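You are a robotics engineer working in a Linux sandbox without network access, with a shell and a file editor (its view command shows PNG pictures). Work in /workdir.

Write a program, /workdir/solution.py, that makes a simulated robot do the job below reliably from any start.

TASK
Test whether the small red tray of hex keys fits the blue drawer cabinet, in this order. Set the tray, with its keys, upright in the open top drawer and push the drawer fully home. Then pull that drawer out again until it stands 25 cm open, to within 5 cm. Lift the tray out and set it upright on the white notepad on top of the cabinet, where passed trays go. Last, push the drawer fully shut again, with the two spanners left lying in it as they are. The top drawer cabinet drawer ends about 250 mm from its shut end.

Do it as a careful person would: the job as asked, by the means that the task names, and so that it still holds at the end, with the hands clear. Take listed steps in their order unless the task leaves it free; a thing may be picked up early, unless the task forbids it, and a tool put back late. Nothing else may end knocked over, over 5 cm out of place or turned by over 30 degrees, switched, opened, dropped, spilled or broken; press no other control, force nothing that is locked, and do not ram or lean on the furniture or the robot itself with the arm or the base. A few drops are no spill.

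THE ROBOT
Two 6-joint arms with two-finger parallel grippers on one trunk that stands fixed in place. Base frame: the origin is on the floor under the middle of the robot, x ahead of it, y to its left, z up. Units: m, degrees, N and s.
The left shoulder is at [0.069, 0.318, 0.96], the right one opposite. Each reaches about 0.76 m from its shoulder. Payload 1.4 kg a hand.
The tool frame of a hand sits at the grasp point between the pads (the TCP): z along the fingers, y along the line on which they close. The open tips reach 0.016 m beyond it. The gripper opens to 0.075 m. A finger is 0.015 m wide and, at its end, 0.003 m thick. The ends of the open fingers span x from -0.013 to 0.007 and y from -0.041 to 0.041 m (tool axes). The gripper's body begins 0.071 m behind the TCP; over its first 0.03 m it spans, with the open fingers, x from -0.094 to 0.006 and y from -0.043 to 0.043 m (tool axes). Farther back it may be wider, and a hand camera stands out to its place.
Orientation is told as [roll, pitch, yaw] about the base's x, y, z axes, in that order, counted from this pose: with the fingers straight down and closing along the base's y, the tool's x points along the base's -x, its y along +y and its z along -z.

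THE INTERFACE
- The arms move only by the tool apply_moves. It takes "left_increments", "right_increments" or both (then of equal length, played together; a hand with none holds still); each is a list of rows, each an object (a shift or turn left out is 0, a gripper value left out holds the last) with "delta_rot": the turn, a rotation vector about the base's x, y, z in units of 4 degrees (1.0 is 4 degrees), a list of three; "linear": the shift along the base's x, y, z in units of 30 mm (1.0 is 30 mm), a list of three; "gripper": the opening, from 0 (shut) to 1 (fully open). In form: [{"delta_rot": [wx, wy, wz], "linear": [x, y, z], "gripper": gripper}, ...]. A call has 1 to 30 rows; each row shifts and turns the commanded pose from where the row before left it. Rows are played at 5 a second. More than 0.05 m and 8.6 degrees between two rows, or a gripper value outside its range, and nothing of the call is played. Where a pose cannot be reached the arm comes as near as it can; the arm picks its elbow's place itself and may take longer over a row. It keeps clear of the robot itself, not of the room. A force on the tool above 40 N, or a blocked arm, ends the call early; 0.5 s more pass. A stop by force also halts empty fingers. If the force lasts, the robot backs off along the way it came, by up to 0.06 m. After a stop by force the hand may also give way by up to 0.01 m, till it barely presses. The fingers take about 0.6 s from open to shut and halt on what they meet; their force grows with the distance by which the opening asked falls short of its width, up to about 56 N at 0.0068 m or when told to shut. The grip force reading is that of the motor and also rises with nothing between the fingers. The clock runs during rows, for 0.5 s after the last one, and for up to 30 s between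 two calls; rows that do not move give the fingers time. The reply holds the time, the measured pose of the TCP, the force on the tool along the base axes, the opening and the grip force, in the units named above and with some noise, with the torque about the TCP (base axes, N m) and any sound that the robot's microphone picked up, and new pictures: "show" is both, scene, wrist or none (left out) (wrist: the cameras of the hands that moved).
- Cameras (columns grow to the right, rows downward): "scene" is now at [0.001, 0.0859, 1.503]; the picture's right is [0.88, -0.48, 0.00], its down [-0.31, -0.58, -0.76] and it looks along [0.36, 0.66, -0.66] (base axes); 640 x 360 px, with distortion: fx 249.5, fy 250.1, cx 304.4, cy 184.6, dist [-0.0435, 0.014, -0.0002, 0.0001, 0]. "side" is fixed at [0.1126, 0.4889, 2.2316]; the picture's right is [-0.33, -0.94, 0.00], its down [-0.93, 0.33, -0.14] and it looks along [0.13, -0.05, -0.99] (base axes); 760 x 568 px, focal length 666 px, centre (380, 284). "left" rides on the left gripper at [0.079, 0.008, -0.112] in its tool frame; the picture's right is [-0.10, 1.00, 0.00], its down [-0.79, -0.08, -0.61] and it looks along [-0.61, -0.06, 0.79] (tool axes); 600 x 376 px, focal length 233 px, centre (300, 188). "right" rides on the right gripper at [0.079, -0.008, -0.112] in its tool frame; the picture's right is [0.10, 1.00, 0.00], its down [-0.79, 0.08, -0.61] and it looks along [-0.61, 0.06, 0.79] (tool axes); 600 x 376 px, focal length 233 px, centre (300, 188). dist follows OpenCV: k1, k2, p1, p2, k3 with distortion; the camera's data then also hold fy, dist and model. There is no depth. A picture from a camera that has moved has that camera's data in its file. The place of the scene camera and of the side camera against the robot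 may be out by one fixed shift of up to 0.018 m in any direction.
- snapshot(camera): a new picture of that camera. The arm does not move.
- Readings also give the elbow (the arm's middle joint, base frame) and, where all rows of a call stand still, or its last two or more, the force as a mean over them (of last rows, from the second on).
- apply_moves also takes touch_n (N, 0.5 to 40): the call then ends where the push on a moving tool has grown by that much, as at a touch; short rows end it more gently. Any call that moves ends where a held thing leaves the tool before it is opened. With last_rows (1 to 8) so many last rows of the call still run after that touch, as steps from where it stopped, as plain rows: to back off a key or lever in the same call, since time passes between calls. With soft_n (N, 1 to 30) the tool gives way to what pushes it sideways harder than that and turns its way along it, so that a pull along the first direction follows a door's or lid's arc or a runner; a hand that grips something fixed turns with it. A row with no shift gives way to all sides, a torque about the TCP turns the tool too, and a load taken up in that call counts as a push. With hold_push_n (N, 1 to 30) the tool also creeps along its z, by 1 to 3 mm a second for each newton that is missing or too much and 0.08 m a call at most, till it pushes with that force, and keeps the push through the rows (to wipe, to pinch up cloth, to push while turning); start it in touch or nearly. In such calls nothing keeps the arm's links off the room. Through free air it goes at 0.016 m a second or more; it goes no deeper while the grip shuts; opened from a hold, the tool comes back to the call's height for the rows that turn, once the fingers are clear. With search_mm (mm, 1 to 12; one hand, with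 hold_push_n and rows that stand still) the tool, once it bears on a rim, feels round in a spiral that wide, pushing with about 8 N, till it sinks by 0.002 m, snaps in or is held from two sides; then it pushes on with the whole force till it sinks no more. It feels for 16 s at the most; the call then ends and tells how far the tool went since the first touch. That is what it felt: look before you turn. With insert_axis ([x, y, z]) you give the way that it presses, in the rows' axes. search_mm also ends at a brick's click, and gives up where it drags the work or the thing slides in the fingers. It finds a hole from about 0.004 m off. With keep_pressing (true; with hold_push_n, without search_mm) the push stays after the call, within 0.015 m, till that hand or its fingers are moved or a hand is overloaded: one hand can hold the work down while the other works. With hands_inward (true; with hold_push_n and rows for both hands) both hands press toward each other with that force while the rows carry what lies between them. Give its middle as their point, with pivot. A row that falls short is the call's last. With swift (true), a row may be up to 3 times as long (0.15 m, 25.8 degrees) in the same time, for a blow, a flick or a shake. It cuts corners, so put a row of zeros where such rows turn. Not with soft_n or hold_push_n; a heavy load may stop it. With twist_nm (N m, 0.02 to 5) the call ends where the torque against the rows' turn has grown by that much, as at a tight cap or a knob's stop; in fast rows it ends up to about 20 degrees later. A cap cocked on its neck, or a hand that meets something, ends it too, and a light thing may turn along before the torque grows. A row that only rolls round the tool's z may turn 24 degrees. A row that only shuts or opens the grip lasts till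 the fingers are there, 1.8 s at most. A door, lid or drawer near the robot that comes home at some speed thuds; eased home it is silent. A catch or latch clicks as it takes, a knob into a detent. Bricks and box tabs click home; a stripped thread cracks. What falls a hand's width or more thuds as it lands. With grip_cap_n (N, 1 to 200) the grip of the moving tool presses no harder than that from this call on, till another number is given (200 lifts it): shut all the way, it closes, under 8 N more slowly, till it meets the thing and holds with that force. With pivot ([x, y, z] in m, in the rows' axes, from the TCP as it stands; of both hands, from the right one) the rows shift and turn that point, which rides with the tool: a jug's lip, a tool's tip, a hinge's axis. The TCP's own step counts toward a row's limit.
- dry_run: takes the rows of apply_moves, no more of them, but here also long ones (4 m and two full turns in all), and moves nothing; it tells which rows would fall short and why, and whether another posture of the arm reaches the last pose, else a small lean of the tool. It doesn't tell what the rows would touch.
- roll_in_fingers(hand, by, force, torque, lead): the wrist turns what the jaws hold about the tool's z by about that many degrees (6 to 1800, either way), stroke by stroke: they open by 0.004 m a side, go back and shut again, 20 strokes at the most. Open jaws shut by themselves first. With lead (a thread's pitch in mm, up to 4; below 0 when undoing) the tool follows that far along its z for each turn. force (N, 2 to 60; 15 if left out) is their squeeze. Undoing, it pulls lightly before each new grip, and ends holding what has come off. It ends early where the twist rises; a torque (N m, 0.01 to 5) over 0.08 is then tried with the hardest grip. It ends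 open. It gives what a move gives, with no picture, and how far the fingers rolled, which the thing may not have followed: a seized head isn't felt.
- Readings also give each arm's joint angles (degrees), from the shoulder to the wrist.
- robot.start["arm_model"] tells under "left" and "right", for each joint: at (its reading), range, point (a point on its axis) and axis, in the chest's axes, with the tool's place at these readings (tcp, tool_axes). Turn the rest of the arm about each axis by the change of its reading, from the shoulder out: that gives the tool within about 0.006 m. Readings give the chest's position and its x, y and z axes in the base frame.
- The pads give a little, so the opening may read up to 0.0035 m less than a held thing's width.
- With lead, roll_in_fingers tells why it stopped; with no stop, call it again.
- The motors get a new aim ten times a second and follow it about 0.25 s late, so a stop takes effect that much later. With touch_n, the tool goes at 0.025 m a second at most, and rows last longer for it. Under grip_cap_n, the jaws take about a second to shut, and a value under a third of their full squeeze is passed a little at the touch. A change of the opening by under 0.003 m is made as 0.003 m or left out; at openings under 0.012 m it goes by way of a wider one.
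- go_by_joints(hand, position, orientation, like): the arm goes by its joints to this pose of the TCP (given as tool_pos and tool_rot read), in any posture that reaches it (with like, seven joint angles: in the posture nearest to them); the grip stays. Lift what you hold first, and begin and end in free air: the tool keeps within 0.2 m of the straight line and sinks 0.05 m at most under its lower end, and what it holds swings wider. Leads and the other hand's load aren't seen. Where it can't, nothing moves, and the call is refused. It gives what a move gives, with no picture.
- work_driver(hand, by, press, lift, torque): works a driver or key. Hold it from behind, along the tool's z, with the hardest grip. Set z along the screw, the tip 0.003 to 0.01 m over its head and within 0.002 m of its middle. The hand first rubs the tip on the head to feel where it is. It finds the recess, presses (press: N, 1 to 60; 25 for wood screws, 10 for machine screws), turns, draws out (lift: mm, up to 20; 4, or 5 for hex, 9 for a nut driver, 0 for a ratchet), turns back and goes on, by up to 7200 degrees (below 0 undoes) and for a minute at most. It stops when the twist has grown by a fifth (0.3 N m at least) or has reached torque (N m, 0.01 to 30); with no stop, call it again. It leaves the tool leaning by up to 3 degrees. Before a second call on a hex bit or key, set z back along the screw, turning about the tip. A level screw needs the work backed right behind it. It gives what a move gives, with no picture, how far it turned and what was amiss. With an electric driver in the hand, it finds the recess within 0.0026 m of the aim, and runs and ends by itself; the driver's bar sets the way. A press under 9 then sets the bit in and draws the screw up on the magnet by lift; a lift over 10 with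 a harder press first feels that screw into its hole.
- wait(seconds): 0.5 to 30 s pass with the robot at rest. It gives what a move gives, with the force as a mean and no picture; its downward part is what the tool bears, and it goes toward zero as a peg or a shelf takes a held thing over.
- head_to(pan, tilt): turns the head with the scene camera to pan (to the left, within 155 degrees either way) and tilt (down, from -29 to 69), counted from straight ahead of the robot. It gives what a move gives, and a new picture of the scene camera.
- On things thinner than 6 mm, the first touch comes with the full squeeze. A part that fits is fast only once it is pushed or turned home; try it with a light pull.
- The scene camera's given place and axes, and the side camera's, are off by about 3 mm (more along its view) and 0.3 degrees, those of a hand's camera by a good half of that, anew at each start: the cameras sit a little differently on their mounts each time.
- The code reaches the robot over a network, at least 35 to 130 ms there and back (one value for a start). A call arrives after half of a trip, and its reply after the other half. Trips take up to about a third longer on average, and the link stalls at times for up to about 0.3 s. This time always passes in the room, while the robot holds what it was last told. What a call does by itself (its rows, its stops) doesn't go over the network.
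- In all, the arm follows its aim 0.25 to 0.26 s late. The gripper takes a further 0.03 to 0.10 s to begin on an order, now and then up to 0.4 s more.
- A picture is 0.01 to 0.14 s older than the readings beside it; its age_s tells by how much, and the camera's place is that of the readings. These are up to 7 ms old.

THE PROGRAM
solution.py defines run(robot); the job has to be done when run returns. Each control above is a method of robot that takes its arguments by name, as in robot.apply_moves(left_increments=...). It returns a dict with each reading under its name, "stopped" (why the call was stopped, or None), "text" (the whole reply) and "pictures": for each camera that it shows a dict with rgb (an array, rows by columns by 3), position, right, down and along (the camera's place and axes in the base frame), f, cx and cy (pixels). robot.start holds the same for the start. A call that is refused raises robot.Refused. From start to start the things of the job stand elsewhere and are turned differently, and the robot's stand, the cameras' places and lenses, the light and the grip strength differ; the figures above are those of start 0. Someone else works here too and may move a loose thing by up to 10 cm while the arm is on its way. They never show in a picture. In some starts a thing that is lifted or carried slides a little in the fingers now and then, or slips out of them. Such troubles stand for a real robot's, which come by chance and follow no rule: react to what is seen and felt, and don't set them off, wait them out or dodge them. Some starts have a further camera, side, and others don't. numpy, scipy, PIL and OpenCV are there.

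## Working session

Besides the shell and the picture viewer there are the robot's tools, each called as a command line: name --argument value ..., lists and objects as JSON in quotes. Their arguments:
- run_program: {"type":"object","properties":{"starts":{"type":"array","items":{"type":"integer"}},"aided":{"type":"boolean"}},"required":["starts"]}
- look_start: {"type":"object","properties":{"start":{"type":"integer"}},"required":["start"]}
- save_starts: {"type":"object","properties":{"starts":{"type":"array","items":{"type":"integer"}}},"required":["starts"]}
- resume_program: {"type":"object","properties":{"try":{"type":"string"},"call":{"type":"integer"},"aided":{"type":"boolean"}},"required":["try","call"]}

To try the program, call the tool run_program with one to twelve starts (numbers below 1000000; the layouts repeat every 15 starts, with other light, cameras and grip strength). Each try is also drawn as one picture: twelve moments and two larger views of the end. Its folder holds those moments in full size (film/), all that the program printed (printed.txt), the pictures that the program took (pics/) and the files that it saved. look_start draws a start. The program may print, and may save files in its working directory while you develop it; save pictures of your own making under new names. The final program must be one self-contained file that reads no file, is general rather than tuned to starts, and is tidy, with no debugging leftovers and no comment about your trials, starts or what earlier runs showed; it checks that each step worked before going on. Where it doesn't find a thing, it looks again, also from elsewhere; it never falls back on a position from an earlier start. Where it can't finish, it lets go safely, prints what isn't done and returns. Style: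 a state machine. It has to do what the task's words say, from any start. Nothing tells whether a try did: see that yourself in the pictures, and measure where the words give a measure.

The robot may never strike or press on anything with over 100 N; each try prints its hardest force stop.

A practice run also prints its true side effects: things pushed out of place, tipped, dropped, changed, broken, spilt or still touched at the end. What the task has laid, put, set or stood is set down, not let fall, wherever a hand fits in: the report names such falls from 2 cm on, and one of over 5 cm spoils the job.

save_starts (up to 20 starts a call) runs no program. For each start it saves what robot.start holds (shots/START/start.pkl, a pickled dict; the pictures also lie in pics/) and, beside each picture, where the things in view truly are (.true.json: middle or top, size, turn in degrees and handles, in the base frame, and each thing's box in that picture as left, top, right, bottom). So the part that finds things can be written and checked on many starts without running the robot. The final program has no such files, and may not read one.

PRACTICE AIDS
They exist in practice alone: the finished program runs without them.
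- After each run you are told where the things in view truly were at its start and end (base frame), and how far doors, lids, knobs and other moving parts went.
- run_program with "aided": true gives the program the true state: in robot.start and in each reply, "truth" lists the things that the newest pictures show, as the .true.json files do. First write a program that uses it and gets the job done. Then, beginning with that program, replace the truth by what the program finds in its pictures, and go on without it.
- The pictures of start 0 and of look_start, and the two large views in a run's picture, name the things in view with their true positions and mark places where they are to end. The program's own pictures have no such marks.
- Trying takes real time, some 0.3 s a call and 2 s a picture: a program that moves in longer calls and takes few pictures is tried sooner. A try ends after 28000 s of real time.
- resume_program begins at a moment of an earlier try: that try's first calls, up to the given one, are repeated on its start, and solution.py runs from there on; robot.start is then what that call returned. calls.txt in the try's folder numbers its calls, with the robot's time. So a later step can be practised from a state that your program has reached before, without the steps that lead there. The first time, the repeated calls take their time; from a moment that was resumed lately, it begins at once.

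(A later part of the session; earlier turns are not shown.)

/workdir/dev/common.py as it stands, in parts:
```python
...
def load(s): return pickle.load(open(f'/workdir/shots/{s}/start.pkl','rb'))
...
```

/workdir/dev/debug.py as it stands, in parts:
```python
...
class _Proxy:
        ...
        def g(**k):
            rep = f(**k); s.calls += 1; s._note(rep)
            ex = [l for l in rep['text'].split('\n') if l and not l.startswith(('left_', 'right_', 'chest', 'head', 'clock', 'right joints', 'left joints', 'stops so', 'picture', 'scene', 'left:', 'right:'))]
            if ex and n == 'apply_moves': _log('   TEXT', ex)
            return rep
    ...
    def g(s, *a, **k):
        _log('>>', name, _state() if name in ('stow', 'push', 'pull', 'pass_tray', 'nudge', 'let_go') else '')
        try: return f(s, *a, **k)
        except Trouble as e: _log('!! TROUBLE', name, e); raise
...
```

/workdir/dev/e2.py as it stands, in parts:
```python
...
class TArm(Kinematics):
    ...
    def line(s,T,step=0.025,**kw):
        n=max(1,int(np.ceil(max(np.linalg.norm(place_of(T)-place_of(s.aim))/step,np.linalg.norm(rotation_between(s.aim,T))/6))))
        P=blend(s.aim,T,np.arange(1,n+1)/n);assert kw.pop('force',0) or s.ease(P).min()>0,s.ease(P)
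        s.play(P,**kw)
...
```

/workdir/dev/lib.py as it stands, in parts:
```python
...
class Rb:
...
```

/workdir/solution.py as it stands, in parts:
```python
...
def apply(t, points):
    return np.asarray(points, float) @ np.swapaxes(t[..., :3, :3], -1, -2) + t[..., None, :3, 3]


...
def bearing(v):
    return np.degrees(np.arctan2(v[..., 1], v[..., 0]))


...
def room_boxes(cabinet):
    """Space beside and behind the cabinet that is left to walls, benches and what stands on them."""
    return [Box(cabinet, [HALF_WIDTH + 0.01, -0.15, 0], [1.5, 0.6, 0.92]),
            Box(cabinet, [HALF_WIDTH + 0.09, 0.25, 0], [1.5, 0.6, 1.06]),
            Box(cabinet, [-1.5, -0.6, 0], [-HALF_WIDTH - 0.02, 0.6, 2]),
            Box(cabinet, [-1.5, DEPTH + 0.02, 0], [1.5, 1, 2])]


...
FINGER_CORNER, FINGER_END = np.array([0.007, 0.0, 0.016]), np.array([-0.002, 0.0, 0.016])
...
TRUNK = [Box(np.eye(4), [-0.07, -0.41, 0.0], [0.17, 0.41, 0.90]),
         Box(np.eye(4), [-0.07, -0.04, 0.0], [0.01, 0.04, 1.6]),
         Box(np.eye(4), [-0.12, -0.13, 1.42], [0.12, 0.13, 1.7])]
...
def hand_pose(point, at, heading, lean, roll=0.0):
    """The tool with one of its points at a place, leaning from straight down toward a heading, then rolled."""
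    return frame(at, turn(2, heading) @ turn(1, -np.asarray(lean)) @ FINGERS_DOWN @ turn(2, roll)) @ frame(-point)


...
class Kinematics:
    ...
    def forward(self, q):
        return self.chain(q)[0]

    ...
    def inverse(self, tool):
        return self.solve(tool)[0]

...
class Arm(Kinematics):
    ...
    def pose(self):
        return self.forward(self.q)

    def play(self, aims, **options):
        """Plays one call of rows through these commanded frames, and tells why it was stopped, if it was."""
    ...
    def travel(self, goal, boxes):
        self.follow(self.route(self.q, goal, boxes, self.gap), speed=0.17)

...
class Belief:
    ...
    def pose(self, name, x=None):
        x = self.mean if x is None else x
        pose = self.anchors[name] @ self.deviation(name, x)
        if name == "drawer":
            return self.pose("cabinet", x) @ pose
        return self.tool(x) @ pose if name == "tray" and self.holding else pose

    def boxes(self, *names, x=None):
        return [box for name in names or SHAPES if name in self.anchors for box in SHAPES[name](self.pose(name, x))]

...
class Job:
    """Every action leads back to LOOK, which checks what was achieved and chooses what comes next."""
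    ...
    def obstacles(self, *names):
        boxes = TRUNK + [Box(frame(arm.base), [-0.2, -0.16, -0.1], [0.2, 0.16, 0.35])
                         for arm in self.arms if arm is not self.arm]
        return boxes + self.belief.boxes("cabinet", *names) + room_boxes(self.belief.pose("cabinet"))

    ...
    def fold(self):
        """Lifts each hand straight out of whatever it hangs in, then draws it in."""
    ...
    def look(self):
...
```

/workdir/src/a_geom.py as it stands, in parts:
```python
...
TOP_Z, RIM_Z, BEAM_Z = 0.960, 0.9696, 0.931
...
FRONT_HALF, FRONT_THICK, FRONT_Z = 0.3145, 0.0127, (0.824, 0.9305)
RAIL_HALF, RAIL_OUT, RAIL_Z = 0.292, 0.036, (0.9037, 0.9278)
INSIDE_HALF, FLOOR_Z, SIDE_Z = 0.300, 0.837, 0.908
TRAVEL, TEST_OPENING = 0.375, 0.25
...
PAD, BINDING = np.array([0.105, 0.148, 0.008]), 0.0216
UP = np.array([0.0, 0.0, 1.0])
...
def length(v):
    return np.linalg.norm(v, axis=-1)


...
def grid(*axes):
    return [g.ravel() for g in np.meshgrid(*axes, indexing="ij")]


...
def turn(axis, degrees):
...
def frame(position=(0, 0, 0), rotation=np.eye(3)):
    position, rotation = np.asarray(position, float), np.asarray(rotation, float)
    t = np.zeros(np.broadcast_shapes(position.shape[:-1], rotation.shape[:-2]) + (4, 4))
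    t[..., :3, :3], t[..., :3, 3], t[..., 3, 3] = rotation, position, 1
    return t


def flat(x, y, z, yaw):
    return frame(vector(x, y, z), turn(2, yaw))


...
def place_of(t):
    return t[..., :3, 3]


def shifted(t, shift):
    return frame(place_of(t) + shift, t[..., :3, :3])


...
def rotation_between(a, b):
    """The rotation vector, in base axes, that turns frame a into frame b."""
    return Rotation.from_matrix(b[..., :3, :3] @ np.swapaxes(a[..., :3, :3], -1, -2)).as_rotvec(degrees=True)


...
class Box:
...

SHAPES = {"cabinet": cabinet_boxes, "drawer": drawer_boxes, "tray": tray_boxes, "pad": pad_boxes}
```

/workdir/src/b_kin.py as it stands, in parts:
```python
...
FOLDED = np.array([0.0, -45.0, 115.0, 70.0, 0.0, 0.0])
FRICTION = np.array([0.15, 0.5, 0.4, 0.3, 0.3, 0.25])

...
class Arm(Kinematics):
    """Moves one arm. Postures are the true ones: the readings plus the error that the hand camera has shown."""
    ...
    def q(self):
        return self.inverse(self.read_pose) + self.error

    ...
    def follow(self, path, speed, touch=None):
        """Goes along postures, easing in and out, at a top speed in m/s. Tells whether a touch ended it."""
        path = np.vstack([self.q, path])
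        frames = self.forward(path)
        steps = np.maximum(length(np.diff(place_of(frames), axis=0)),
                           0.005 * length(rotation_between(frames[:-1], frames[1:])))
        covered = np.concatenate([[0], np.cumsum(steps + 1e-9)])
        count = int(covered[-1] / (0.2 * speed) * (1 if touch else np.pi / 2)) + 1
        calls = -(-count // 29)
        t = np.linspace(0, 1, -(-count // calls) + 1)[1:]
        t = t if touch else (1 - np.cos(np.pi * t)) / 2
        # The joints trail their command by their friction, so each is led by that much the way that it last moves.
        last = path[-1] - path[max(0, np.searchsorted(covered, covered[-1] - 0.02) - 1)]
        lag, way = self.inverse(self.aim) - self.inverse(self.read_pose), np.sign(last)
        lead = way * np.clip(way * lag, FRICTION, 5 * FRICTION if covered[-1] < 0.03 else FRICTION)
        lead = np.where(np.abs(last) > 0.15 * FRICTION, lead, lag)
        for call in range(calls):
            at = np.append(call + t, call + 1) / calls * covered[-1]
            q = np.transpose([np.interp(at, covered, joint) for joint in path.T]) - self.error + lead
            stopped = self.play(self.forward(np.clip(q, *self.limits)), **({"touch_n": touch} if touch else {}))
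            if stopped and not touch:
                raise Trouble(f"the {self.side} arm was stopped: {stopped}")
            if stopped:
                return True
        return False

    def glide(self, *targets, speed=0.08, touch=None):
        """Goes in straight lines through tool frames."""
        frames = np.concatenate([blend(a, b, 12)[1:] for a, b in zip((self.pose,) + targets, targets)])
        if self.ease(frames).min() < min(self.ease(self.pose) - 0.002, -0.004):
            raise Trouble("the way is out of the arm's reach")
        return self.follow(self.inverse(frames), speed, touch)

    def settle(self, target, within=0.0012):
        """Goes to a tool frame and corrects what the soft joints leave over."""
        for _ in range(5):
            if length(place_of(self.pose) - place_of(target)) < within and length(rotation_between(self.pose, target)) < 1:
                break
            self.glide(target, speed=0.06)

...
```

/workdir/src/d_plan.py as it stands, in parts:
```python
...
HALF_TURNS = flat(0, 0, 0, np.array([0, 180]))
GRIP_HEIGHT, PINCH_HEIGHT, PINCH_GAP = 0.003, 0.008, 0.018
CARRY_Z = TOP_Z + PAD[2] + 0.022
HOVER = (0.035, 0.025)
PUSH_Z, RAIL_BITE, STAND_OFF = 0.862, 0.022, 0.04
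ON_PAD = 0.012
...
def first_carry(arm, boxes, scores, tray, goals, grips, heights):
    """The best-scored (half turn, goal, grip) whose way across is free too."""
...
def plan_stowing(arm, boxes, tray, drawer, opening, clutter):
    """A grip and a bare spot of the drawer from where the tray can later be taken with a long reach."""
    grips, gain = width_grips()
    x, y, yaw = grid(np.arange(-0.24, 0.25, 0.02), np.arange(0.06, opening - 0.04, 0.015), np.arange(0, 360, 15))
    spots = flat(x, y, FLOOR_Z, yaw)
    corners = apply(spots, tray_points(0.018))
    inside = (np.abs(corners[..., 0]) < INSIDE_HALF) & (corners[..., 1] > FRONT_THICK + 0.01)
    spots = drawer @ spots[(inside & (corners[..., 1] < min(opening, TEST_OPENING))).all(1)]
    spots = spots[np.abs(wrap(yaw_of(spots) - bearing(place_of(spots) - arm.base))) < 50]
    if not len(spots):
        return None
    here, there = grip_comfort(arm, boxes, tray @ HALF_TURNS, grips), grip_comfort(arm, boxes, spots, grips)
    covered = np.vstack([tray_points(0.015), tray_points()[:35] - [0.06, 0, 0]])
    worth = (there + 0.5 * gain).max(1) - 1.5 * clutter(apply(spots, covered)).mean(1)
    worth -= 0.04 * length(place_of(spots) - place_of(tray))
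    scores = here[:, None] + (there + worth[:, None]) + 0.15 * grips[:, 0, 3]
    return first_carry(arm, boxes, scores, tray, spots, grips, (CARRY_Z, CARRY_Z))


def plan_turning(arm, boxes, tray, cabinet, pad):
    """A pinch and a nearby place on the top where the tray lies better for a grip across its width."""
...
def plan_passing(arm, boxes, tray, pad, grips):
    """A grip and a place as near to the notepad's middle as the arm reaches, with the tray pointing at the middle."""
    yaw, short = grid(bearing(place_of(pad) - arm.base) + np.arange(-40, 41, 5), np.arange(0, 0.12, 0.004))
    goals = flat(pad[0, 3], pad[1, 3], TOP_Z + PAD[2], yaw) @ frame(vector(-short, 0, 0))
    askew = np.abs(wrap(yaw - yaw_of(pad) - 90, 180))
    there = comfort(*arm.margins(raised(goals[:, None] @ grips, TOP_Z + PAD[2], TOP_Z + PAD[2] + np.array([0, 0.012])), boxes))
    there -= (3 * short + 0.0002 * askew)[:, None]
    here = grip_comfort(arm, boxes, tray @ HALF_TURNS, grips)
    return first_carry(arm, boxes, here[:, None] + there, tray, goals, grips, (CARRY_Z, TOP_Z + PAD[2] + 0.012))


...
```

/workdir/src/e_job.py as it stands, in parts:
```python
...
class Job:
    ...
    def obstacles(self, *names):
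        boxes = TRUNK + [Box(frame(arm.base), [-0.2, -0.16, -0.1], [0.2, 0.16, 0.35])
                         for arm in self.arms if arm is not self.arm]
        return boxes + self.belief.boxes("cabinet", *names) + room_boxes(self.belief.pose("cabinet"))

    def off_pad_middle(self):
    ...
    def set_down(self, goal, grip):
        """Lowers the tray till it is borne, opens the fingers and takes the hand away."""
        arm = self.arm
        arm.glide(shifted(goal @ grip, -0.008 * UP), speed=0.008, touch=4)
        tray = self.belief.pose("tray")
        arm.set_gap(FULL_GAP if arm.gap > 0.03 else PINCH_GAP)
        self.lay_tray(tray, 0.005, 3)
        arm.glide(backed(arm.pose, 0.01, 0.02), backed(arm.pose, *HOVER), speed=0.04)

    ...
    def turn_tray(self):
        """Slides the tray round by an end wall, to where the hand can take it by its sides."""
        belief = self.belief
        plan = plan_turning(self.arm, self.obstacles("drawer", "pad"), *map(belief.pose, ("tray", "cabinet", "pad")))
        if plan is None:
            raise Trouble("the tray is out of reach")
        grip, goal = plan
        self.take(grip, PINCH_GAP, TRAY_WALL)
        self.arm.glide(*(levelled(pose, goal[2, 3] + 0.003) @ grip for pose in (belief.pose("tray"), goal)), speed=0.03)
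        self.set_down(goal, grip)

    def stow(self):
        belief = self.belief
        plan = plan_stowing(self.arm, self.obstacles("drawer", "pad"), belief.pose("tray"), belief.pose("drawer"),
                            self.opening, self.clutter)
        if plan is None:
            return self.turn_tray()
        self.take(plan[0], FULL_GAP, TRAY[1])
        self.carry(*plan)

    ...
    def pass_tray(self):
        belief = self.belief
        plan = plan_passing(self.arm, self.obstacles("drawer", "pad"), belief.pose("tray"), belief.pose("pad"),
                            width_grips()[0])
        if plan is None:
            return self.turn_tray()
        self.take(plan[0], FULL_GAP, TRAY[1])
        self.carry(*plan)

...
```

```bash
cd /workdir && cat > dev/e4.py <<'E'

import pickle
def run(robot):
    job = Job(robot); job.obstacles = lambda *n: TRUNK + job.belief.boxes("cabinet", *n) + room_boxes(job.belief.pose("cabinet"))
    job.fold(); job.look(); arm = job.arm; arm.error = np.zeros(6)
    rng = np.random.default_rng(1); data = []
    C = job.belief.pose('cabinet')
    for at, hd, lean in (([.2, .1, 1.05], None, 50), ([.12, -.1, 1.02], None, 35)):
        p = apply(C, [at])[0]
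        T = hand_pose(FINGER_CORNER, p, bearing(p - arm.base) + 20, lean)
        arm.travel(arm.inverse(T), job.obstacles('drawer', 'pad', 'tray'))
        q0 = arm.inverse(T)
        for k in range(60):
            rows = (1, 3, 6)[k % 3]
            before, aim0 = arm.q, arm.inverse(arm.aim)
            goal = q0 + rng.uniform(-1, 1, 6) * [.5, .6, .8, 1, 1, 1]
            aim = goal + np.sign(goal - before) * np.array([.25, .7, .6, .4, .4, .3])
            t = np.arange(1, rows + 1) / rows; t = np.append((1 - np.cos(np.pi * t)) / 2, 1)
            arm.play(arm.forward(aim0 + t[:, None] * (aim - aim0)))
            after = arm.q; later = after
            if k % 4 == 0: arm.reply = robot.wait(seconds=2); later = arm.q
            data.append(np.r_[rows, before, aim0, goal, aim, after, later])
    np.save('id.npy', data)
E
cat src/*.py dev/e4.py > solution.py
```

```text
(no output)
```

run_program --starts '[1,0,18]' --aided true

```text
start 1: the program ran to its end; ended at 292 s after 160 calls; force stops 0; side effects: none; picture: runs/007_start1/film.png
truly, at the start (base frame, m): hex key tray middle [0.579, -0.374, 0.969], turned -135.0 degrees; top drawer cabinet drawer inside top [0.643, -0.077, 0.837], turned -135.0 degrees; top drawer cabinet drawer middle [0.577, -0.011, 0.863], slid to 0.25 (shut 0.0, open 0.375); notepad middle [0.774, -0.262, 0.964], turned -170.0 degrees; paint brush middle [0.403, -0.474, 0.868], turned -45.0 degrees; blank flange middle [0.304, -0.544, 0.871], turned -135.0 degrees; 6 mm hex key middle [0.575, -0.373, 0.967], turned -135.0 degrees; 5 mm hex key middle [0.585, -0.375, 0.966], turned -135.0 degrees; 4 mm hex key middle [0.595, -0.376, 0.966], turned -135.0 degrees; adjustable spanner middle [0.603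, 0.062, 0.845], turned -147.0 degrees; grease tin middle [0.177, -0.601, 0.877], turned -135.0 degrees; spanner middle [0.678, -0.105, 0.841], turned -103.0 degrees; bronze bush middle [0.057, -0.665, 0.87], turned -135.0 degrees
truly, at the end (base frame, m): hex key tray middle [0.579, -0.374, 0.969], turned -135.0 degrees; top drawer cabinet drawer inside top [0.643, -0.077, 0.837], turned -135.0 degrees; top drawer cabinet drawer middle [0.577, -0.011, 0.863], slid to 0.25 (shut 0.0, open 0.375); notepad middle [0.774, -0.262, 0.964], turned -170.0 degrees; 6 mm hex key middle [0.575, -0.373, 0.967], turned -135.0 degrees; spanner middle [0.678, -0.105, 0.841], turned -103.0 degrees; 5 mm hex key middle [0.585, -0.375, 0.966], turned -135.0 degrees; 4 mm hex key middle [0.595, -0.376, 0.966], turned -135.0 degrees; adjustable spanner middle [0.603, 0.062, 0.845], turned -147.0 degrees; second drawer cabinet drawer middle [0.753, -0.188, 0.755], slid to 0.0 (shut 0.0, open 0.375); paint brush middle [0.403, -0.474, 0.868], turned -45.0 degrees
truly, parts that move: top drawer cabinet drawer slides from 0 (shut) to 375 (open) mm: 250 at the start, 250 to 250 on the way, 250 at the end; second drawer cabinet drawer slides from 0 (shut) to 375 (open) mm: 0 at the start, 0 to 0 on the way, 0 at the end

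start 0: the program ran to its end; ended at 284 s after 163 calls; force stops 0; side effects: none; picture: runs/007_start0/film.png
truly, at the start (base frame, m): hex key tray middle [0.434, 0.687, 0.969], turned -45.0 degrees; top drawer cabinet drawer inside top [0.218, 0.784, 0.837], turned -45.0 degrees; top drawer cabinet drawer middle [0.152, 0.718, 0.863], slid to 0.25 (shut 0.0, open 0.375); notepad middle [0.301, 0.895, 0.964], turned -91.0 degrees; adjustable spanner middle [0.079, 0.744, 0.845], turned -57.0 degrees; spanner middle [0.247, 0.82, 0.841], turned -13.0 degrees; 6 mm hex key middle [0.433, 0.683, 0.967], turned -45.0 degrees; 5 mm hex key middle [0.435, 0.693, 0.966], turned -45.0 degrees; 4 mm hex key middle [0.436, 0.703, 0.966], turned -45.0 degrees; second drawer cabinet drawer middle [0.329, 0.895, 0.755], slid to 0.0 (shut 0.0, open 0.375); third drawer cabinet drawer middle [0.329, 0.895, 0.647], slid to 0.0 (shut 0.0, open 0.375); paint brush middle [0.615, 0.544, 0.868], turned 45.0 degrees
truly, at the end (base frame, m): hex key tray middle [0.434, 0.687, 0.969], turned -45.0 degrees; top drawer cabinet drawer inside top [0.218, 0.784, 0.837], turned -45.0 degrees; top drawer cabinet drawer middle [0.152, 0.718, 0.863], slid to 0.25 (shut 0.0, open 0.375); notepad middle [0.301, 0.895, 0.964], turned -91.0 degrees; 6 mm hex key middle [0.433, 0.683, 0.967], turned -45.0 degrees; 5 mm hex key middle [0.435, 0.693, 0.966], turned -45.0 degrees; 4 mm hex key middle [0.436, 0.703, 0.966], turned -45.0 degrees; spanner middle [0.247, 0.82, 0.841], turned -13.0 degrees; adjustable spanner middle [0.079, 0.744, 0.845], turned -57.0 degrees; second drawer cabinet drawer middle [0.329, 0.895, 0.755], slid to 0.0 (shut 0.0, open 0.375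); paint brush middle [0.615, 0.544, 0.868], turned 45.0 degrees
truly, parts that move: top drawer cabinet drawer slides from 0 (shut) to 375 (open) mm: 250 at the start, 250 to 250 on the way, 250 at the end; second drawer cabinet drawer slides from 0 (shut) to 375 (open) mm: 0 at the start, 0 to 0 on the way, 0 at the end; third drawer cabinet drawer slides from 0 (shut) to 375 (open) mm: 0 at the start, 0 to 0 on the way, 0 at the end

start 18: the program ran to its end; ended at 277 s after 160 calls; force stops 0; side effects: none; picture: runs/007_start18/film.png
truly, at the start (base frame, m): hex key tray middle [0.563, -0.346, 0.969], turned -135.0 degrees; top drawer cabinet drawer inside top [0.643, -0.148, 0.837], turned -135.0 degrees; top drawer cabinet drawer middle [0.577, -0.082, 0.863], slid to 0.25 (shut 0.0, open 0.375); notepad middle [0.82, -0.293, 0.964], turned 174.0 degrees; blank flange middle [0.304, -0.615, 0.871], turned -135.0 degrees; grease tin middle [0.177, -0.672, 0.877], turned -135.0 degrees; paint brush middle [0.403, -0.544, 0.868], turned -45.0 degrees; bronze bush middle [0.057, -0.735, 0.87], turned -135.0 degrees; 6 mm hex key middle [0.558, -0.346, 0.967], turned -135.0 degrees; 5 mm hex key middle [0.569, -0.347, 0.966], turned -135.0 degrees; adjustable spanner middle [0.603, -0.009, 0.845], turned -147.0 degrees; 4 mm hex key middle [0.579, -0.349, 0.966], turned -135.0 degrees; measuring jug middle [0.361, -0.884, 0.932], turned 65.0 degrees; oil can middle [0.523, -0.792, 0.953], turned -125.0 degrees
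truly, at the end (base frame, m): hex key tray middle [0.563, -0.346, 0.969], turned -135.0 degrees; top drawer cabinet drawer inside top [0.643, -0.148, 0.837], turned -135.0 degrees; top drawer cabinet drawer middle [0.577, -0.082, 0.863], slid to 0.25 (shut 0.0, open 0.375); notepad middle [0.82, -0.293, 0.964], turned 174.0 degrees; 6 mm hex key middle [0.558, -0.346, 0.967], turned -135.0 degrees; 5 mm hex key middle [0.569, -0.347, 0.966], turned -135.0 degrees; 4 mm hex key middle [0.579, -0.349, 0.966], turned -135.0 degrees; spanner middle [0.678, -0.176, 0.841], turned -103.0 degrees; adjustable spanner middle [0.603, -0.009, 0.845], turned -147.0 degrees; second drawer cabinet drawer middle [0.753, -0.258, 0.755], slid to 0.0 (shut 0.0, open 0.375); paint brush middle [0.403, -0.544, 0.868], turned -45.0 degrees
truly, parts that move: top drawer cabinet drawer slides from 0 (shut) to 375 (open) mm: 250 at the start, 250 to 250 on the way, 250 at the end; second drawer cabinet drawer slides from 0 (shut) to 375 (open) mm: 0 at the start, 0 to 0 on the way, 0 at the end
```

```bash
cd /workdir && cat > dev/t1.py <<'E'
import numpy as np,glob
np.set_printoptions(precision=2,suppress=True,linewidth=220)
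for f in sorted(glob.glob('runs/007*/id.npy')):
    D=np.load(f);print(f)
    rows=D[:,0];b,a0,g,a,af,l=[D[:,1+6*i:7+6*i] for i in range(6)]
    s=np.sign(g-b);lag=(a-af)
    for half in (slice(0,60),slice(60,120)):
      for r in (1,3,6):
        m=np.zeros(len(D),bool);m[half]=True;m&=rows==r
        mv=np.abs(af-b)>.08
        up=[np.mean(lag[m&(s[:,j]>0)&mv[:,j],j]) for j in range(6)];dn=[np.mean(lag[m&(s[:,j]<0)&mv[:,j],j]) for j in range(6)]
        up,dn=np.array(up),np.array(dn)
        res=lag-np.where(s>0,up,dn);sd=[np.std(res[m&mv[:,j],j]) for j in range(6)]
        print(' r',r,'d',(up-dn)/2,'g',(up+dn)/2,'sd',np.array(sd))
    print(' creep',np.abs((l-af)[::4]).mean(0))
E
python dev/t1.py
```

```text
runs/007_start0/id.npy
 r 1 d [0.2  0.56 0.18 0.05 0.26 0.22] g [-0.   -0.08  0.15 -0.24  0.03 -0.02] sd [0.11 0.63 1.33 0.76 0.16 0.12]
 r 3 d [ 0.19  0.32 -0.07  0.1   0.26  0.27] g [ 0.01 -0.05  0.14 -0.06  0.03 -0.07] sd [0.06 0.42 1.1  0.71 0.16 0.09]
 r 6 d [0.17 0.43 0.34 0.3  0.33 0.33] g [-0.04 -0.23  0.24 -0.13  0.06  0.  ] sd [0.05 0.46 1.1  0.62 0.1  0.12]
 r 1 d [0.23 0.66 0.32 0.36 0.2  0.2 ] g [ 0.12 -0.16  0.3  -0.3   0.23  0.08] sd [0.1  0.22 0.24 0.22 0.13 0.1 ]
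 r 3 d [0.17 0.56 0.28 0.31 0.24 0.36] g [ 0.08 -0.1   0.3  -0.25  0.16  0.07] sd [0.11 0.14 0.23 0.17 0.15 0.14]
 r 6 d [0.14 0.5  0.43 0.28 0.36 0.3 ] g [ 0.09 -0.1   0.24 -0.24  0.18  0.03] sd [0.12 0.15 0.19 0.21 0.17 0.14]
 creep [0.02 0.06 0.12 0.08 0.03 0.02]
runs/007_start1/id.npy
 r 1 d [0.2  0.79 0.53 0.31 0.29 0.21] g [ 0.09 -0.24  0.16 -0.14  0.07  0.04] sd [0.12 0.23 0.35 0.31 0.19 0.1 ]
 r 3 d [0.17 0.72 0.36 0.25 0.22 0.25] g [ 0.11 -0.16  0.03 -0.11  0.09  0.05] sd [0.09 0.23 0.28 0.22 0.2  0.12]
 r 6 d [0.17 0.69 0.26 0.31 0.33 0.25] g [ 0.05 -0.25  0.19 -0.19  0.04  0.06] sd [0.1  0.15 0.29 0.27 0.17 0.1 ]
 r 1 d [0.21 0.72 0.25 0.23 0.27 0.26] g [ 0.01 -0.18  0.24 -0.29 -0.04 -0.01] sd [0.1  0.24 0.45 0.27 0.16 0.15]
 r 3 d [0.21 0.68 0.23 0.3  0.29 0.28] g [ 0.04 -0.13  0.19 -0.26  0.05  0.02] sd [0.08 0.19 0.28 0.25 0.15 0.13]
 r 6 d [0.14 0.56 0.1  0.25 0.3  0.26] g [ 0.05 -0.14  0.18 -0.31  0.    0.01] sd [0.06 0.2  0.32 0.32 0.14 0.14]
 creep [0.03 0.03 0.07 0.05 0.03 0.02]
runs/007_start18/id.npy
 r 1 d [0.22 0.79 0.35 0.15 0.29 0.26] g [-0.06 -0.18  0.18 -0.11 -0.1   0.02] sd [0.08 0.19 0.35 0.34 0.11 0.16]
 r 3 d [0.2  0.74 0.29 0.18 0.29 0.27] g [-0.05 -0.1   0.06 -0.06 -0.09  0.02] sd [0.07 0.21 0.32 0.28 0.16 0.15]
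 r 6 d [0.19 0.77 0.33 0.38 0.36 0.34] g [-0.07 -0.17  0.11 -0.01 -0.06  0.05] sd [0.09 0.18 0.24 0.22 0.17 0.16]
 r 1 d [0.22 0.79 0.39 0.31 0.26 0.23] g [-0.07 -0.05 -0.01 -0.04 -0.    0.07] sd [0.07 0.21 0.26 0.26 0.11 0.11]
 r 3 d [0.14 0.6  0.32 0.26 0.28 0.23] g [-0.1  -0.06 -0.03 -0.02 -0.09  0.02] sd [0.08 0.19 0.25 0.17 0.13 0.11]
 r 6 d [0.15 0.63 0.21 0.24 0.31 0.29] g [-0.08 -0.1   0.09  0.01 -0.02  0.09] sd [0.05 0.14 0.21 0.22 0.11 0.1 ]
 creep [0.02 0.04 0.07 0.06 0.04 0.03]
```

```bash
cd /workdir && cat > dev/t1.py <<'E'
exec(open('/workdir/dev/lib.py').read())
np.set_printoptions(precision=2,suppress=True,linewidth=220)
st=pickle.load(open(f'shots/1/start.pkl','rb'));A=Arm(Rb(st),'right')
for f in sorted(glob.glob('runs/007*/id.npy')):
    D=np.load(f);print(f)
    rows=D[:,0];b,a0,g,a,af,l=[D[:,1+6*i:7+6*i] for i in range(6)]
    def loc(q):
        e=place_of(A.forward(q)); sw=turn(2,g[:,0]); return np.einsum('nij,ni->nj',sw,e)*1000
    e=loc(af)-loc(g)
    for half in (slice(0,60),slice(60,120)):
      print(' q',g[half].mean(0).round())
      for r in (1,3,6):
        m=np.zeros(len(D),bool);m[half]=True;m&=rows==r
        print('  r',r,'mean',e[m].mean(0),'sd',e[m].std(0))
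    print(' creep',np.abs((loc(l)-loc(af))[::4]).mean(0))
D=np.load('runs/007_start1/id.npy');b,a0,g,a,af,l=[D[:,1+6*i:7+6*i] for i in range(6)]
for k in range(62,80): print(int(D[k,0]),'move',(g-b)[k],'daim',(a-a0)[k][1:4],'lag',(a-af)[k])
E
python dev/t1.py; grep -m3 "" runs/007_start1/calls.txt | cut -c1-300
```

```text
runs/007_start0/id.npy
 q [ 43.  47.  30.  56. -18. -16.]
  r 1 mean [0.12 0.11 0.39] sd [0.93 0.97 2.87]
  r 3 mean [ 0.23 -0.12 -0.47] sd [1.34 0.81 5.48]
  r 6 mean [ 0.06  0.35 -0.52] sd [1.12 1.07 5.8 ]
 q [ 56.   8.  87.  52. -13. -20.]
  r 1 mean [-0.22 -0.37 -0.2 ] sd [1.41 0.81 2.02]
  r 3 mean [ 0.06 -0.02  0.82] sd [1.23 0.7  2.32]
  r 6 mean [ 0.01 -0.05  0.22] sd [1.12 1.2  2.23]
 creep [0.06 0.13 0.13]
runs/007_start1/id.npy
 q [ -7.  24.  67.  42. -19. -17.]
  r 1 mean [ 0.47 -0.35 -1.21] sd [0.9  1.09 2.53]
  r 3 mean [-0.24 -0.94 -2.01] sd [1.03 0.95 2.77]
  r 6 mean [ 0.34 -0.49 -0.9 ] sd [1.15 1.16 2.65]
 q [ 19.  26.  64.  58. -13. -19.]
  r 1 mean [-0.33 -0.22 -1.  ] sd [1.54 0.76 2.51]
  r 3 mean [-0.32 -0.27 -0.32] sd [1.4  0.82 2.35]
  r 6 mean [-0.66 -0.24 -0.57] sd [1.77 1.11 3.38]
 creep [0.06 0.19 0.16]
runs/007_start18/id.npy
 q [-13.  25.  65.  42. -19. -17.]
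  r 1 mean [ 0.63  0.26 -0.94] sd [0.92 0.82 2.47]
  r 3 mean [-0.2   0.16 -1.24] sd [0.98 0.72 2.42]
  r 6 mean [ 0.63  0.27 -0.79] sd [0.9  0.79 2.6 ]
 q [ 12.  21.  71.  56. -13. -19.]
  r 1 mean [-0.24  0.43 -0.91] sd [1.44 0.72 1.5 ]
  r 3 mean [-0.03  0.32 -0.27] sd [1.43 0.87 2.29]
  r 6 mean [ 0.41  0.71 -0.47] sd [1.52 0.9  2.84]
 creep [0.06 0.11 0.16]
6 move [ 0.03 -0.62  1.03 -0.69 -0.36  0.77] daim [-1.51  1.37 -0.41] lag [ 0.05 -0.87  0.13 -0.11 -0.19  0.33]
1 move [ 0.29  0.4  -0.77  1.33  1.59  0.06] daim [ 1.98 -1.5   1.83] lag [ 0.21  0.69 -0.15  0.2   0.26  0.31]
3 move [-0.53 -0.43  0.5  -0.86 -1.27 -1.75] daim [-1.83  1.25 -1.46] lag [-0.24 -1.    0.75 -0.75 -0.39 -0.34]
6 move [ 0.31 -0.09  0.14  0.39  0.33  0.37] daim [ 0.19 -0.    1.55] lag [ 0.19 -0.44 -0.05  0.29  0.05  0.25]
1 move [ 0.27  0.05 -0.82 -1.52  0.73  1.27] daim [ 1.19 -1.38 -2.2 ] lag [ 0.3   0.57 -0.24 -0.53  0.2   0.7 ]
3 move [-0.11 -0.36  1.06 -0.27 -1.45 -0.44] daim [-1.63  1.9  -0.14] lag [-0.06 -0.6  -0.08 -0.3  -0.2  -0.04]
6 move [-0.05  0.19 -0.26  0.01  0.79 -0.75] daim [ 1.49 -0.78  0.71] lag [ 0.02  0.34  0.28 -0.38  0.53 -0.08]
1 move [-0.02 -0.55  0.94  0.32  0.65  0.25] daim [-1.57  1.23  1.11] lag [-0.01 -1.08  1.01 -0.38  0.57  0.36]
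3 move [ 0.83 -0.11 -0.51 -0.82 -0.95  0.98] daim [ 0.28 -2.12 -0.84] lag [ 0.41 -0.74  0.06 -0.63 -0.07  0.17]
6 move [-0.26 -0.09  0.85 -1.33  0.26 -0.32] daim [-0.06  1.39 -1.1 ] lag [-0.22 -0.73  0.85 -0.91  0.17 -0.2 ]
1 move [ 0.25  0.46  0.42  0.3   0.96 -0.35] daim [1.89 0.18 1.61] lag [ 0.22  0.58  0.66 -0.21  0.14 -0.29]
3 move [-0.42 -0.57 -0.86 -0.53 -0.86 -0.15] daim [-1.89 -2.01 -0.81] lag [-0.26 -0.7  -0.13 -0.55 -0.33 -0.22]
6 move [0.6  0.2  0.92 0.57 0.63 0.26] daim [1.6  1.66 1.52] lag [ 0.24  0.42  0.04 -0.11  0.09  0.24]
1 move [-0.56  0.15 -0.98 -0.83 -1.4   0.22] daim [ 0.43 -1.63 -1.12] lag [-0.18  0.15  0.33 -0.61 -0.24  0.23]
3 move [ 0.45 -0.54  0.68 -1.4   0.97 -0.  ] daim [-1.39  0.95 -1.19] lag [ 0.35 -0.88  0.43 -0.73  0.35 -0.23]
6 move [-0.18 -0.11  0.22  0.79  0.42  0.79] daim [0.04 0.42 1.9 ] lag [-0.11 -0.59  0.43  0.19  0.42  0.45]
1 move [ 0.56 -0.18  0.69 -1.09 -0.66  0.23] daim [-0.29  0.87 -1.69] lag [ 0.24 -0.37 -0.04 -0.23 -0.45  0.05]
3 move [ 0.17  0.55 -0.48 -0.17 -0.55 -0.94] daim [ 1.62 -1.04 -0.35] lag [ 0.22  0.57 -0.21 -0.41 -0.43 -0.32]
1 2.8 s apply_moves
2 8.1 s apply_moves
3 11.1 s apply_moves
```

```bash
cd /workdir && cat > dev/t1.py <<'E'
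import numpy as np,glob,cv2
ims=[]
for f in sorted(glob.glob('runs/007*/id.npy'))[1:]:
    D=np.load(f);rows=D[:,0];b,a0,g,a,af,l=[D[:,1+6*i:7+6*i] for i in range(6)]
    # combinations that are well measured
    M=np.array([[1,0,0,0,0,0],[0,1,.6,.25,0,0],[0,1,1,1,0,0],[0,0,0,0,1,0]])
    row=[]
    for m in M:
        im=np.full((260,260,3),255,np.uint8);cv2.line(im,(0,130),(260,130),(0,0,0));cv2.line(im,(130,0),(130,260),(0,0,0));cv2.line(im,(0,260),(260,0),(200,200,200))
        for r,x,y in zip(rows,(a-b)@m,(af-b)@m): cv2.circle(im,(int(130+x*50),int(130-y*50)),2,{1:(0,0,255),3:(0,160,0),6:(255,0,0)}[int(r)],-1)
        row.append(im)
    ims.append(np.hstack(row))
cv2.imwrite('dev/z.png',np.vstack(ims))
E
python dev/t1.py
```

```text
(no output)
```

View /workdir/dev/z.png

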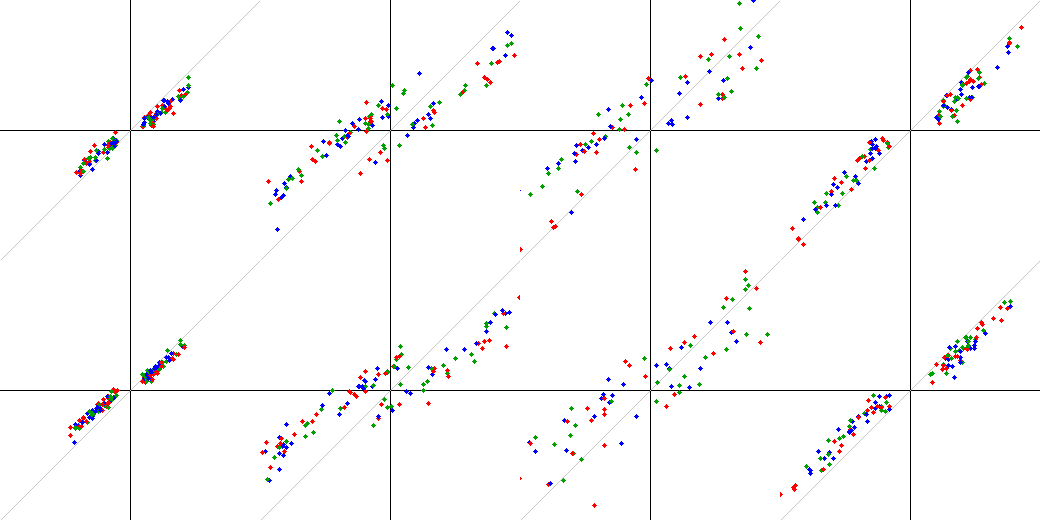

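```bash
cd /workdir && cat > dev/t1.py <<'E'
exec(open('/workdir/dev/lib.py').read())
from scipy.optimize import least_squares
np.set_printoptions(precision=2,suppress=True,linewidth=220)
st=pickle.load(open(f'shots/1/start.pkl','rb'));A=Arm(Rb(st),'right')
def sim(b,a0,a,d,s,g):
    lag=a0-b-g; need=a-b-g   # need = move + lag_after(move)
    lo,hi=np.full(b.shape,-5.),np.full(b.shape,5.)
    for _ in range(30):
        m=(lo+hi)/2; v=m+lag+(d*np.sign(m)-lag)*(1-np.exp(-np.abs(m)/s))
        up=v<need;lo=np.where(up,m,lo);hi=np.where(up,hi,m)
    return b+m
for f in sorted(glob.glob('runs/007*/id.npy')):
    D=np.load(f)
    for half in (slice(0,60),slice(60,120)):
        E=D[half];b,a0,g,a,af,l=[E[:,1+6*i:7+6*i] for i in range(6)]
        sw=turn(2,g[:,0])
        def res(p):
            P,Q=A.forward(sim(b,a0,a,p[:6],np.abs(p[6:12])+1e-3,p[12:])),A.forward(af)
            return np.c_[np.einsum('nij,ni->nj',sw,place_of(P)-place_of(Q))*1000,rotation_between(P,Q)*3]
        r=least_squares(lambda p:res(p).ravel(),np.r_[.25,.7,.6,.4,.4,.3,[.2]*6,[0]*6],diff_step=None,x_scale=.1,jac=lambda p:np.transpose([(res(p+e)-res(p-e)).ravel()/.02 for e in .01*np.eye(18)]))
        R=res(r.x);print('d',r.x[:6],'s',np.abs(r.x[6:12]),'g',r.x[12:],'sd',R.std(0),'z by rows',[R[E[:,0]==k,2].std().round(1) for k in (1,3,6)])
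E
python dev/t1.py
```

```text
d [0.23 0.58 0.   0.52 0.28 0.26] s [0.15 0.17 2.27 2.59 0.1  0.07] g [-0.01 -0.17  0.22  0.11  0.04 -0.06] sd [1.28 0.61 3.75 1.1  1.02 0.37] z by rows [np.float64(3.1), np.float64(3.7), np.float64(4.2)]
d [0.23 0.53 0.4  0.27 0.26 0.29] s [0.19 0.   0.22 0.03 0.17 0.04] g [ 0.14 -0.25  0.51 -0.44  0.25  0.1 ] sd [0.71 0.52 1.2  0.61 0.55 0.42] z by rows [np.float64(1.1), np.float64(1.5), np.float64(0.8)]
d [0.26 0.73 0.3  0.23 0.23 0.27] s [0.18 0.   0.   0.02 0.03 0.14] g [ 0.09 -0.31  0.33 -0.36  0.05  0.09] sd [0.8  0.56 1.64 0.46 0.8  0.39] z by rows [np.float64(1.7), np.float64(1.8), np.float64(1.3)]
d [0.22 0.66 0.38 0.4  0.29 0.29] s [0.09 0.   0.81 0.52 0.22 0.16] g [ 0.04 -0.3   0.56 -0.57  0.01  0.02] sd [0.9  0.61 1.58 0.44 0.82 0.45] z by rows [np.float64(1.6), np.float64(1.1), np.float64(1.9)]
d [0.25 0.75 0.36 0.36 0.32 0.33] s [0.14 0.02 0.08 0.18 0.09 0.11] g [-0.06 -0.38  0.51 -0.46 -0.09  0.07] sd [0.64 0.61 1.57 0.46 0.67 0.41] z by rows [np.float64(1.3), np.float64(1.7), np.float64(1.6)]
d [0.23 0.7  0.39 0.16 0.3  0.27] s [0.18 0.08 0.27 0.08 0.17 0.11] g [-0.1  -0.12  0.06 -0.03 -0.06  0.07] sd [0.77 0.39 1.73 0.38 0.94 0.33] z by rows [np.float64(1.5), np.float64(2.0), np.float64(1.5)]
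```

```bash
cd /workdir && python - <<'E'
def sub(p,*pairs):
    s=open(p).read()
    for a,b in pairs:
        assert s.count(a)==1,(p,a,s.count(a))
        s=s.replace(a,b)
    open(p,'w').write(s)
open('dev/sub.py','w').write('''def sub(p,*pairs):
    p='/workdir/'+p;s=open(p).read()
    for a,b in pairs:
        assert s.count(a)==1,(p,a,s.count(a))
        s=s.replace(a,b)
    open(p,'w').write(s)
''')
sub('src/b_kin.py',
("FRICTION = np.array([0.15, 0.5, 0.4, 0.3, 0.3, 0.25])","FRICTION = np.array([0.2, 0.62, 0.35, 0.3, 0.28, 0.28])"),
("(1 if touch else np.pi / 2)) + 1","(1 if touch else np.pi / 2)) + 2"),
('''    def settle(self, target, within=0.0012):
        """Goes to a tool frame and corrects what the soft joints leave over."""
        for _ in range(5):
            if length(place_of(self.pose) - place_of(target)) < within and length(rotation_between(self.pose, target)) < 1:
                break
''','''    def settle(self, target, within=0.0018):
        """Goes to a tool frame and corrects what the soft joints leave over. They are least sure of the height."""
        for _ in range(4):
            miss = (place_of(self.pose) - place_of(target)) * [1, 1, 0.5]
            if length(miss) < within and length(rotation_between(self.pose, target)) < 1.5:
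                break
'''))
sub('src/a_geom.py',
('''SHAPES = {''','''def rim_boxes(drawer):
    """Space round the drawer's walls, so that no part of a hand that reaches into it hangs down outside."""
    return [Box(drawer, [INSIDE_HALF, -0.1, SIDE_Z - 0.1], [INSIDE_HALF + 0.1, TRAVEL, SIDE_Z]),
            Box(drawer, [-FRONT_HALF, -0.1, SIDE_Z - 0.1], [FRONT_HALF, 0, RAIL_Z[1]])]


SHAPES = {'''))
sub('src/d_plan.py',
("GRIP_HEIGHT, PINCH_HEIGHT, PINCH_GAP = 0.003,","GRIP_HEIGHT, PINCH_HEIGHT, PINCH_GAP = 0.004,"),
("PUSH_Z, RAIL_BITE, STAND_OFF = 0.862,","PUSH_Z, RAIL_BITE, STAND_OFF = 0.866,"),
('''    x, y, yaw = grid(np.arange(-0.24, 0.25, 0.02), np.arange(0.06, opening - 0.04, 0.015), np.arange(0, 360, 15))''',
 '''    x, y, yaw = grid(np.arange(-0.24, 0.25, 0.015), np.arange(0.06, opening - 0.04, 0.015), np.arange(0, 360, 10))'''),
("worth = (there + 0.5 * gain).max(1) - 1.5 * clutter(apply(spots, covered)).mean(1)","worth = (there + gain).max(1) - 2 * clutter(apply(spots, covered)).mean(1)"),
("return first_carry(arm, boxes, here[:, None] + there, tray, goals, grips, (CARRY_Z, TOP_Z + PAD[2] + 0.012))",
 "scores = here[:, None] + there + 0.15 * grips[:, 0, 3]\n    return first_carry(arm, boxes, scores, tray, goals, grips, (CARRY_Z, TOP_Z + PAD[2] + 0.012))"))
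sub('src/e_job.py',
('''        boxes = TRUNK + [Box(frame(arm.base), [-0.2, -0.16, -0.1], [0.2, 0.16, 0.35])
                         for arm in self.arms if arm is not self.arm]
        return boxes + self.belief.boxes("cabinet", *names) + room_boxes(self.belief.pose("cabinet"))
''','''        idle = [Box(flat(*arm.base, arm.q[0]), [-0.22, -0.06, -0.1], [0.24, 0.06, 0.4])
                for arm in self.arms if arm is not self.arm]
        return TRUNK + idle + self.belief.boxes("cabinet", *names) + room_boxes(self.belief.pose("cabinet"))

    def round_tray(self):
        """What the hand has to keep clear of while it handles the tray."""
        return self.obstacles("drawer", "pad") + rim_boxes(self.belief.pose("drawer"))
'''),
('plan_turning(self.arm, self.obstacles("drawer", "pad"),','plan_turning(self.arm, self.round_tray(),'),
('plan_stowing(self.arm, self.obstacles("drawer", "pad"),','plan_stowing(self.arm, self.round_tray(),'),
('plan_passing(self.arm, self.obstacles("drawer", "pad"),','plan_passing(self.arm, self.round_tray(),'),
("arm.glide(shifted(goal @ grip, -0.008 * UP), speed=0.008, touch=4)","arm.glide(shifted(goal @ grip, -0.004 * UP), speed=0.015)"),
)
E
cat > dev/e5.py <<'E'

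import pickle
def run(robot):
    job = Job(robot); job.fold(); job.look()
    pic = robot.snapshot(camera='scene')['pictures']['scene']
    b = job.belief
    pickle.dump(dict(pic=pic, mean=b.mean, cov=b.cov, anchors=b.anchors, start={k: v for k, v in robot.start.items() if k != 'pictures'}, replies=[{k: v for k, v in a.reply.items() if k != 'pictures'} for a in job.arms], side=job.arm.side), open('parked.pkl', 'wb'))
E
cat src/*.py dev/e5.py > solution.py
```

```text
(no output)
```

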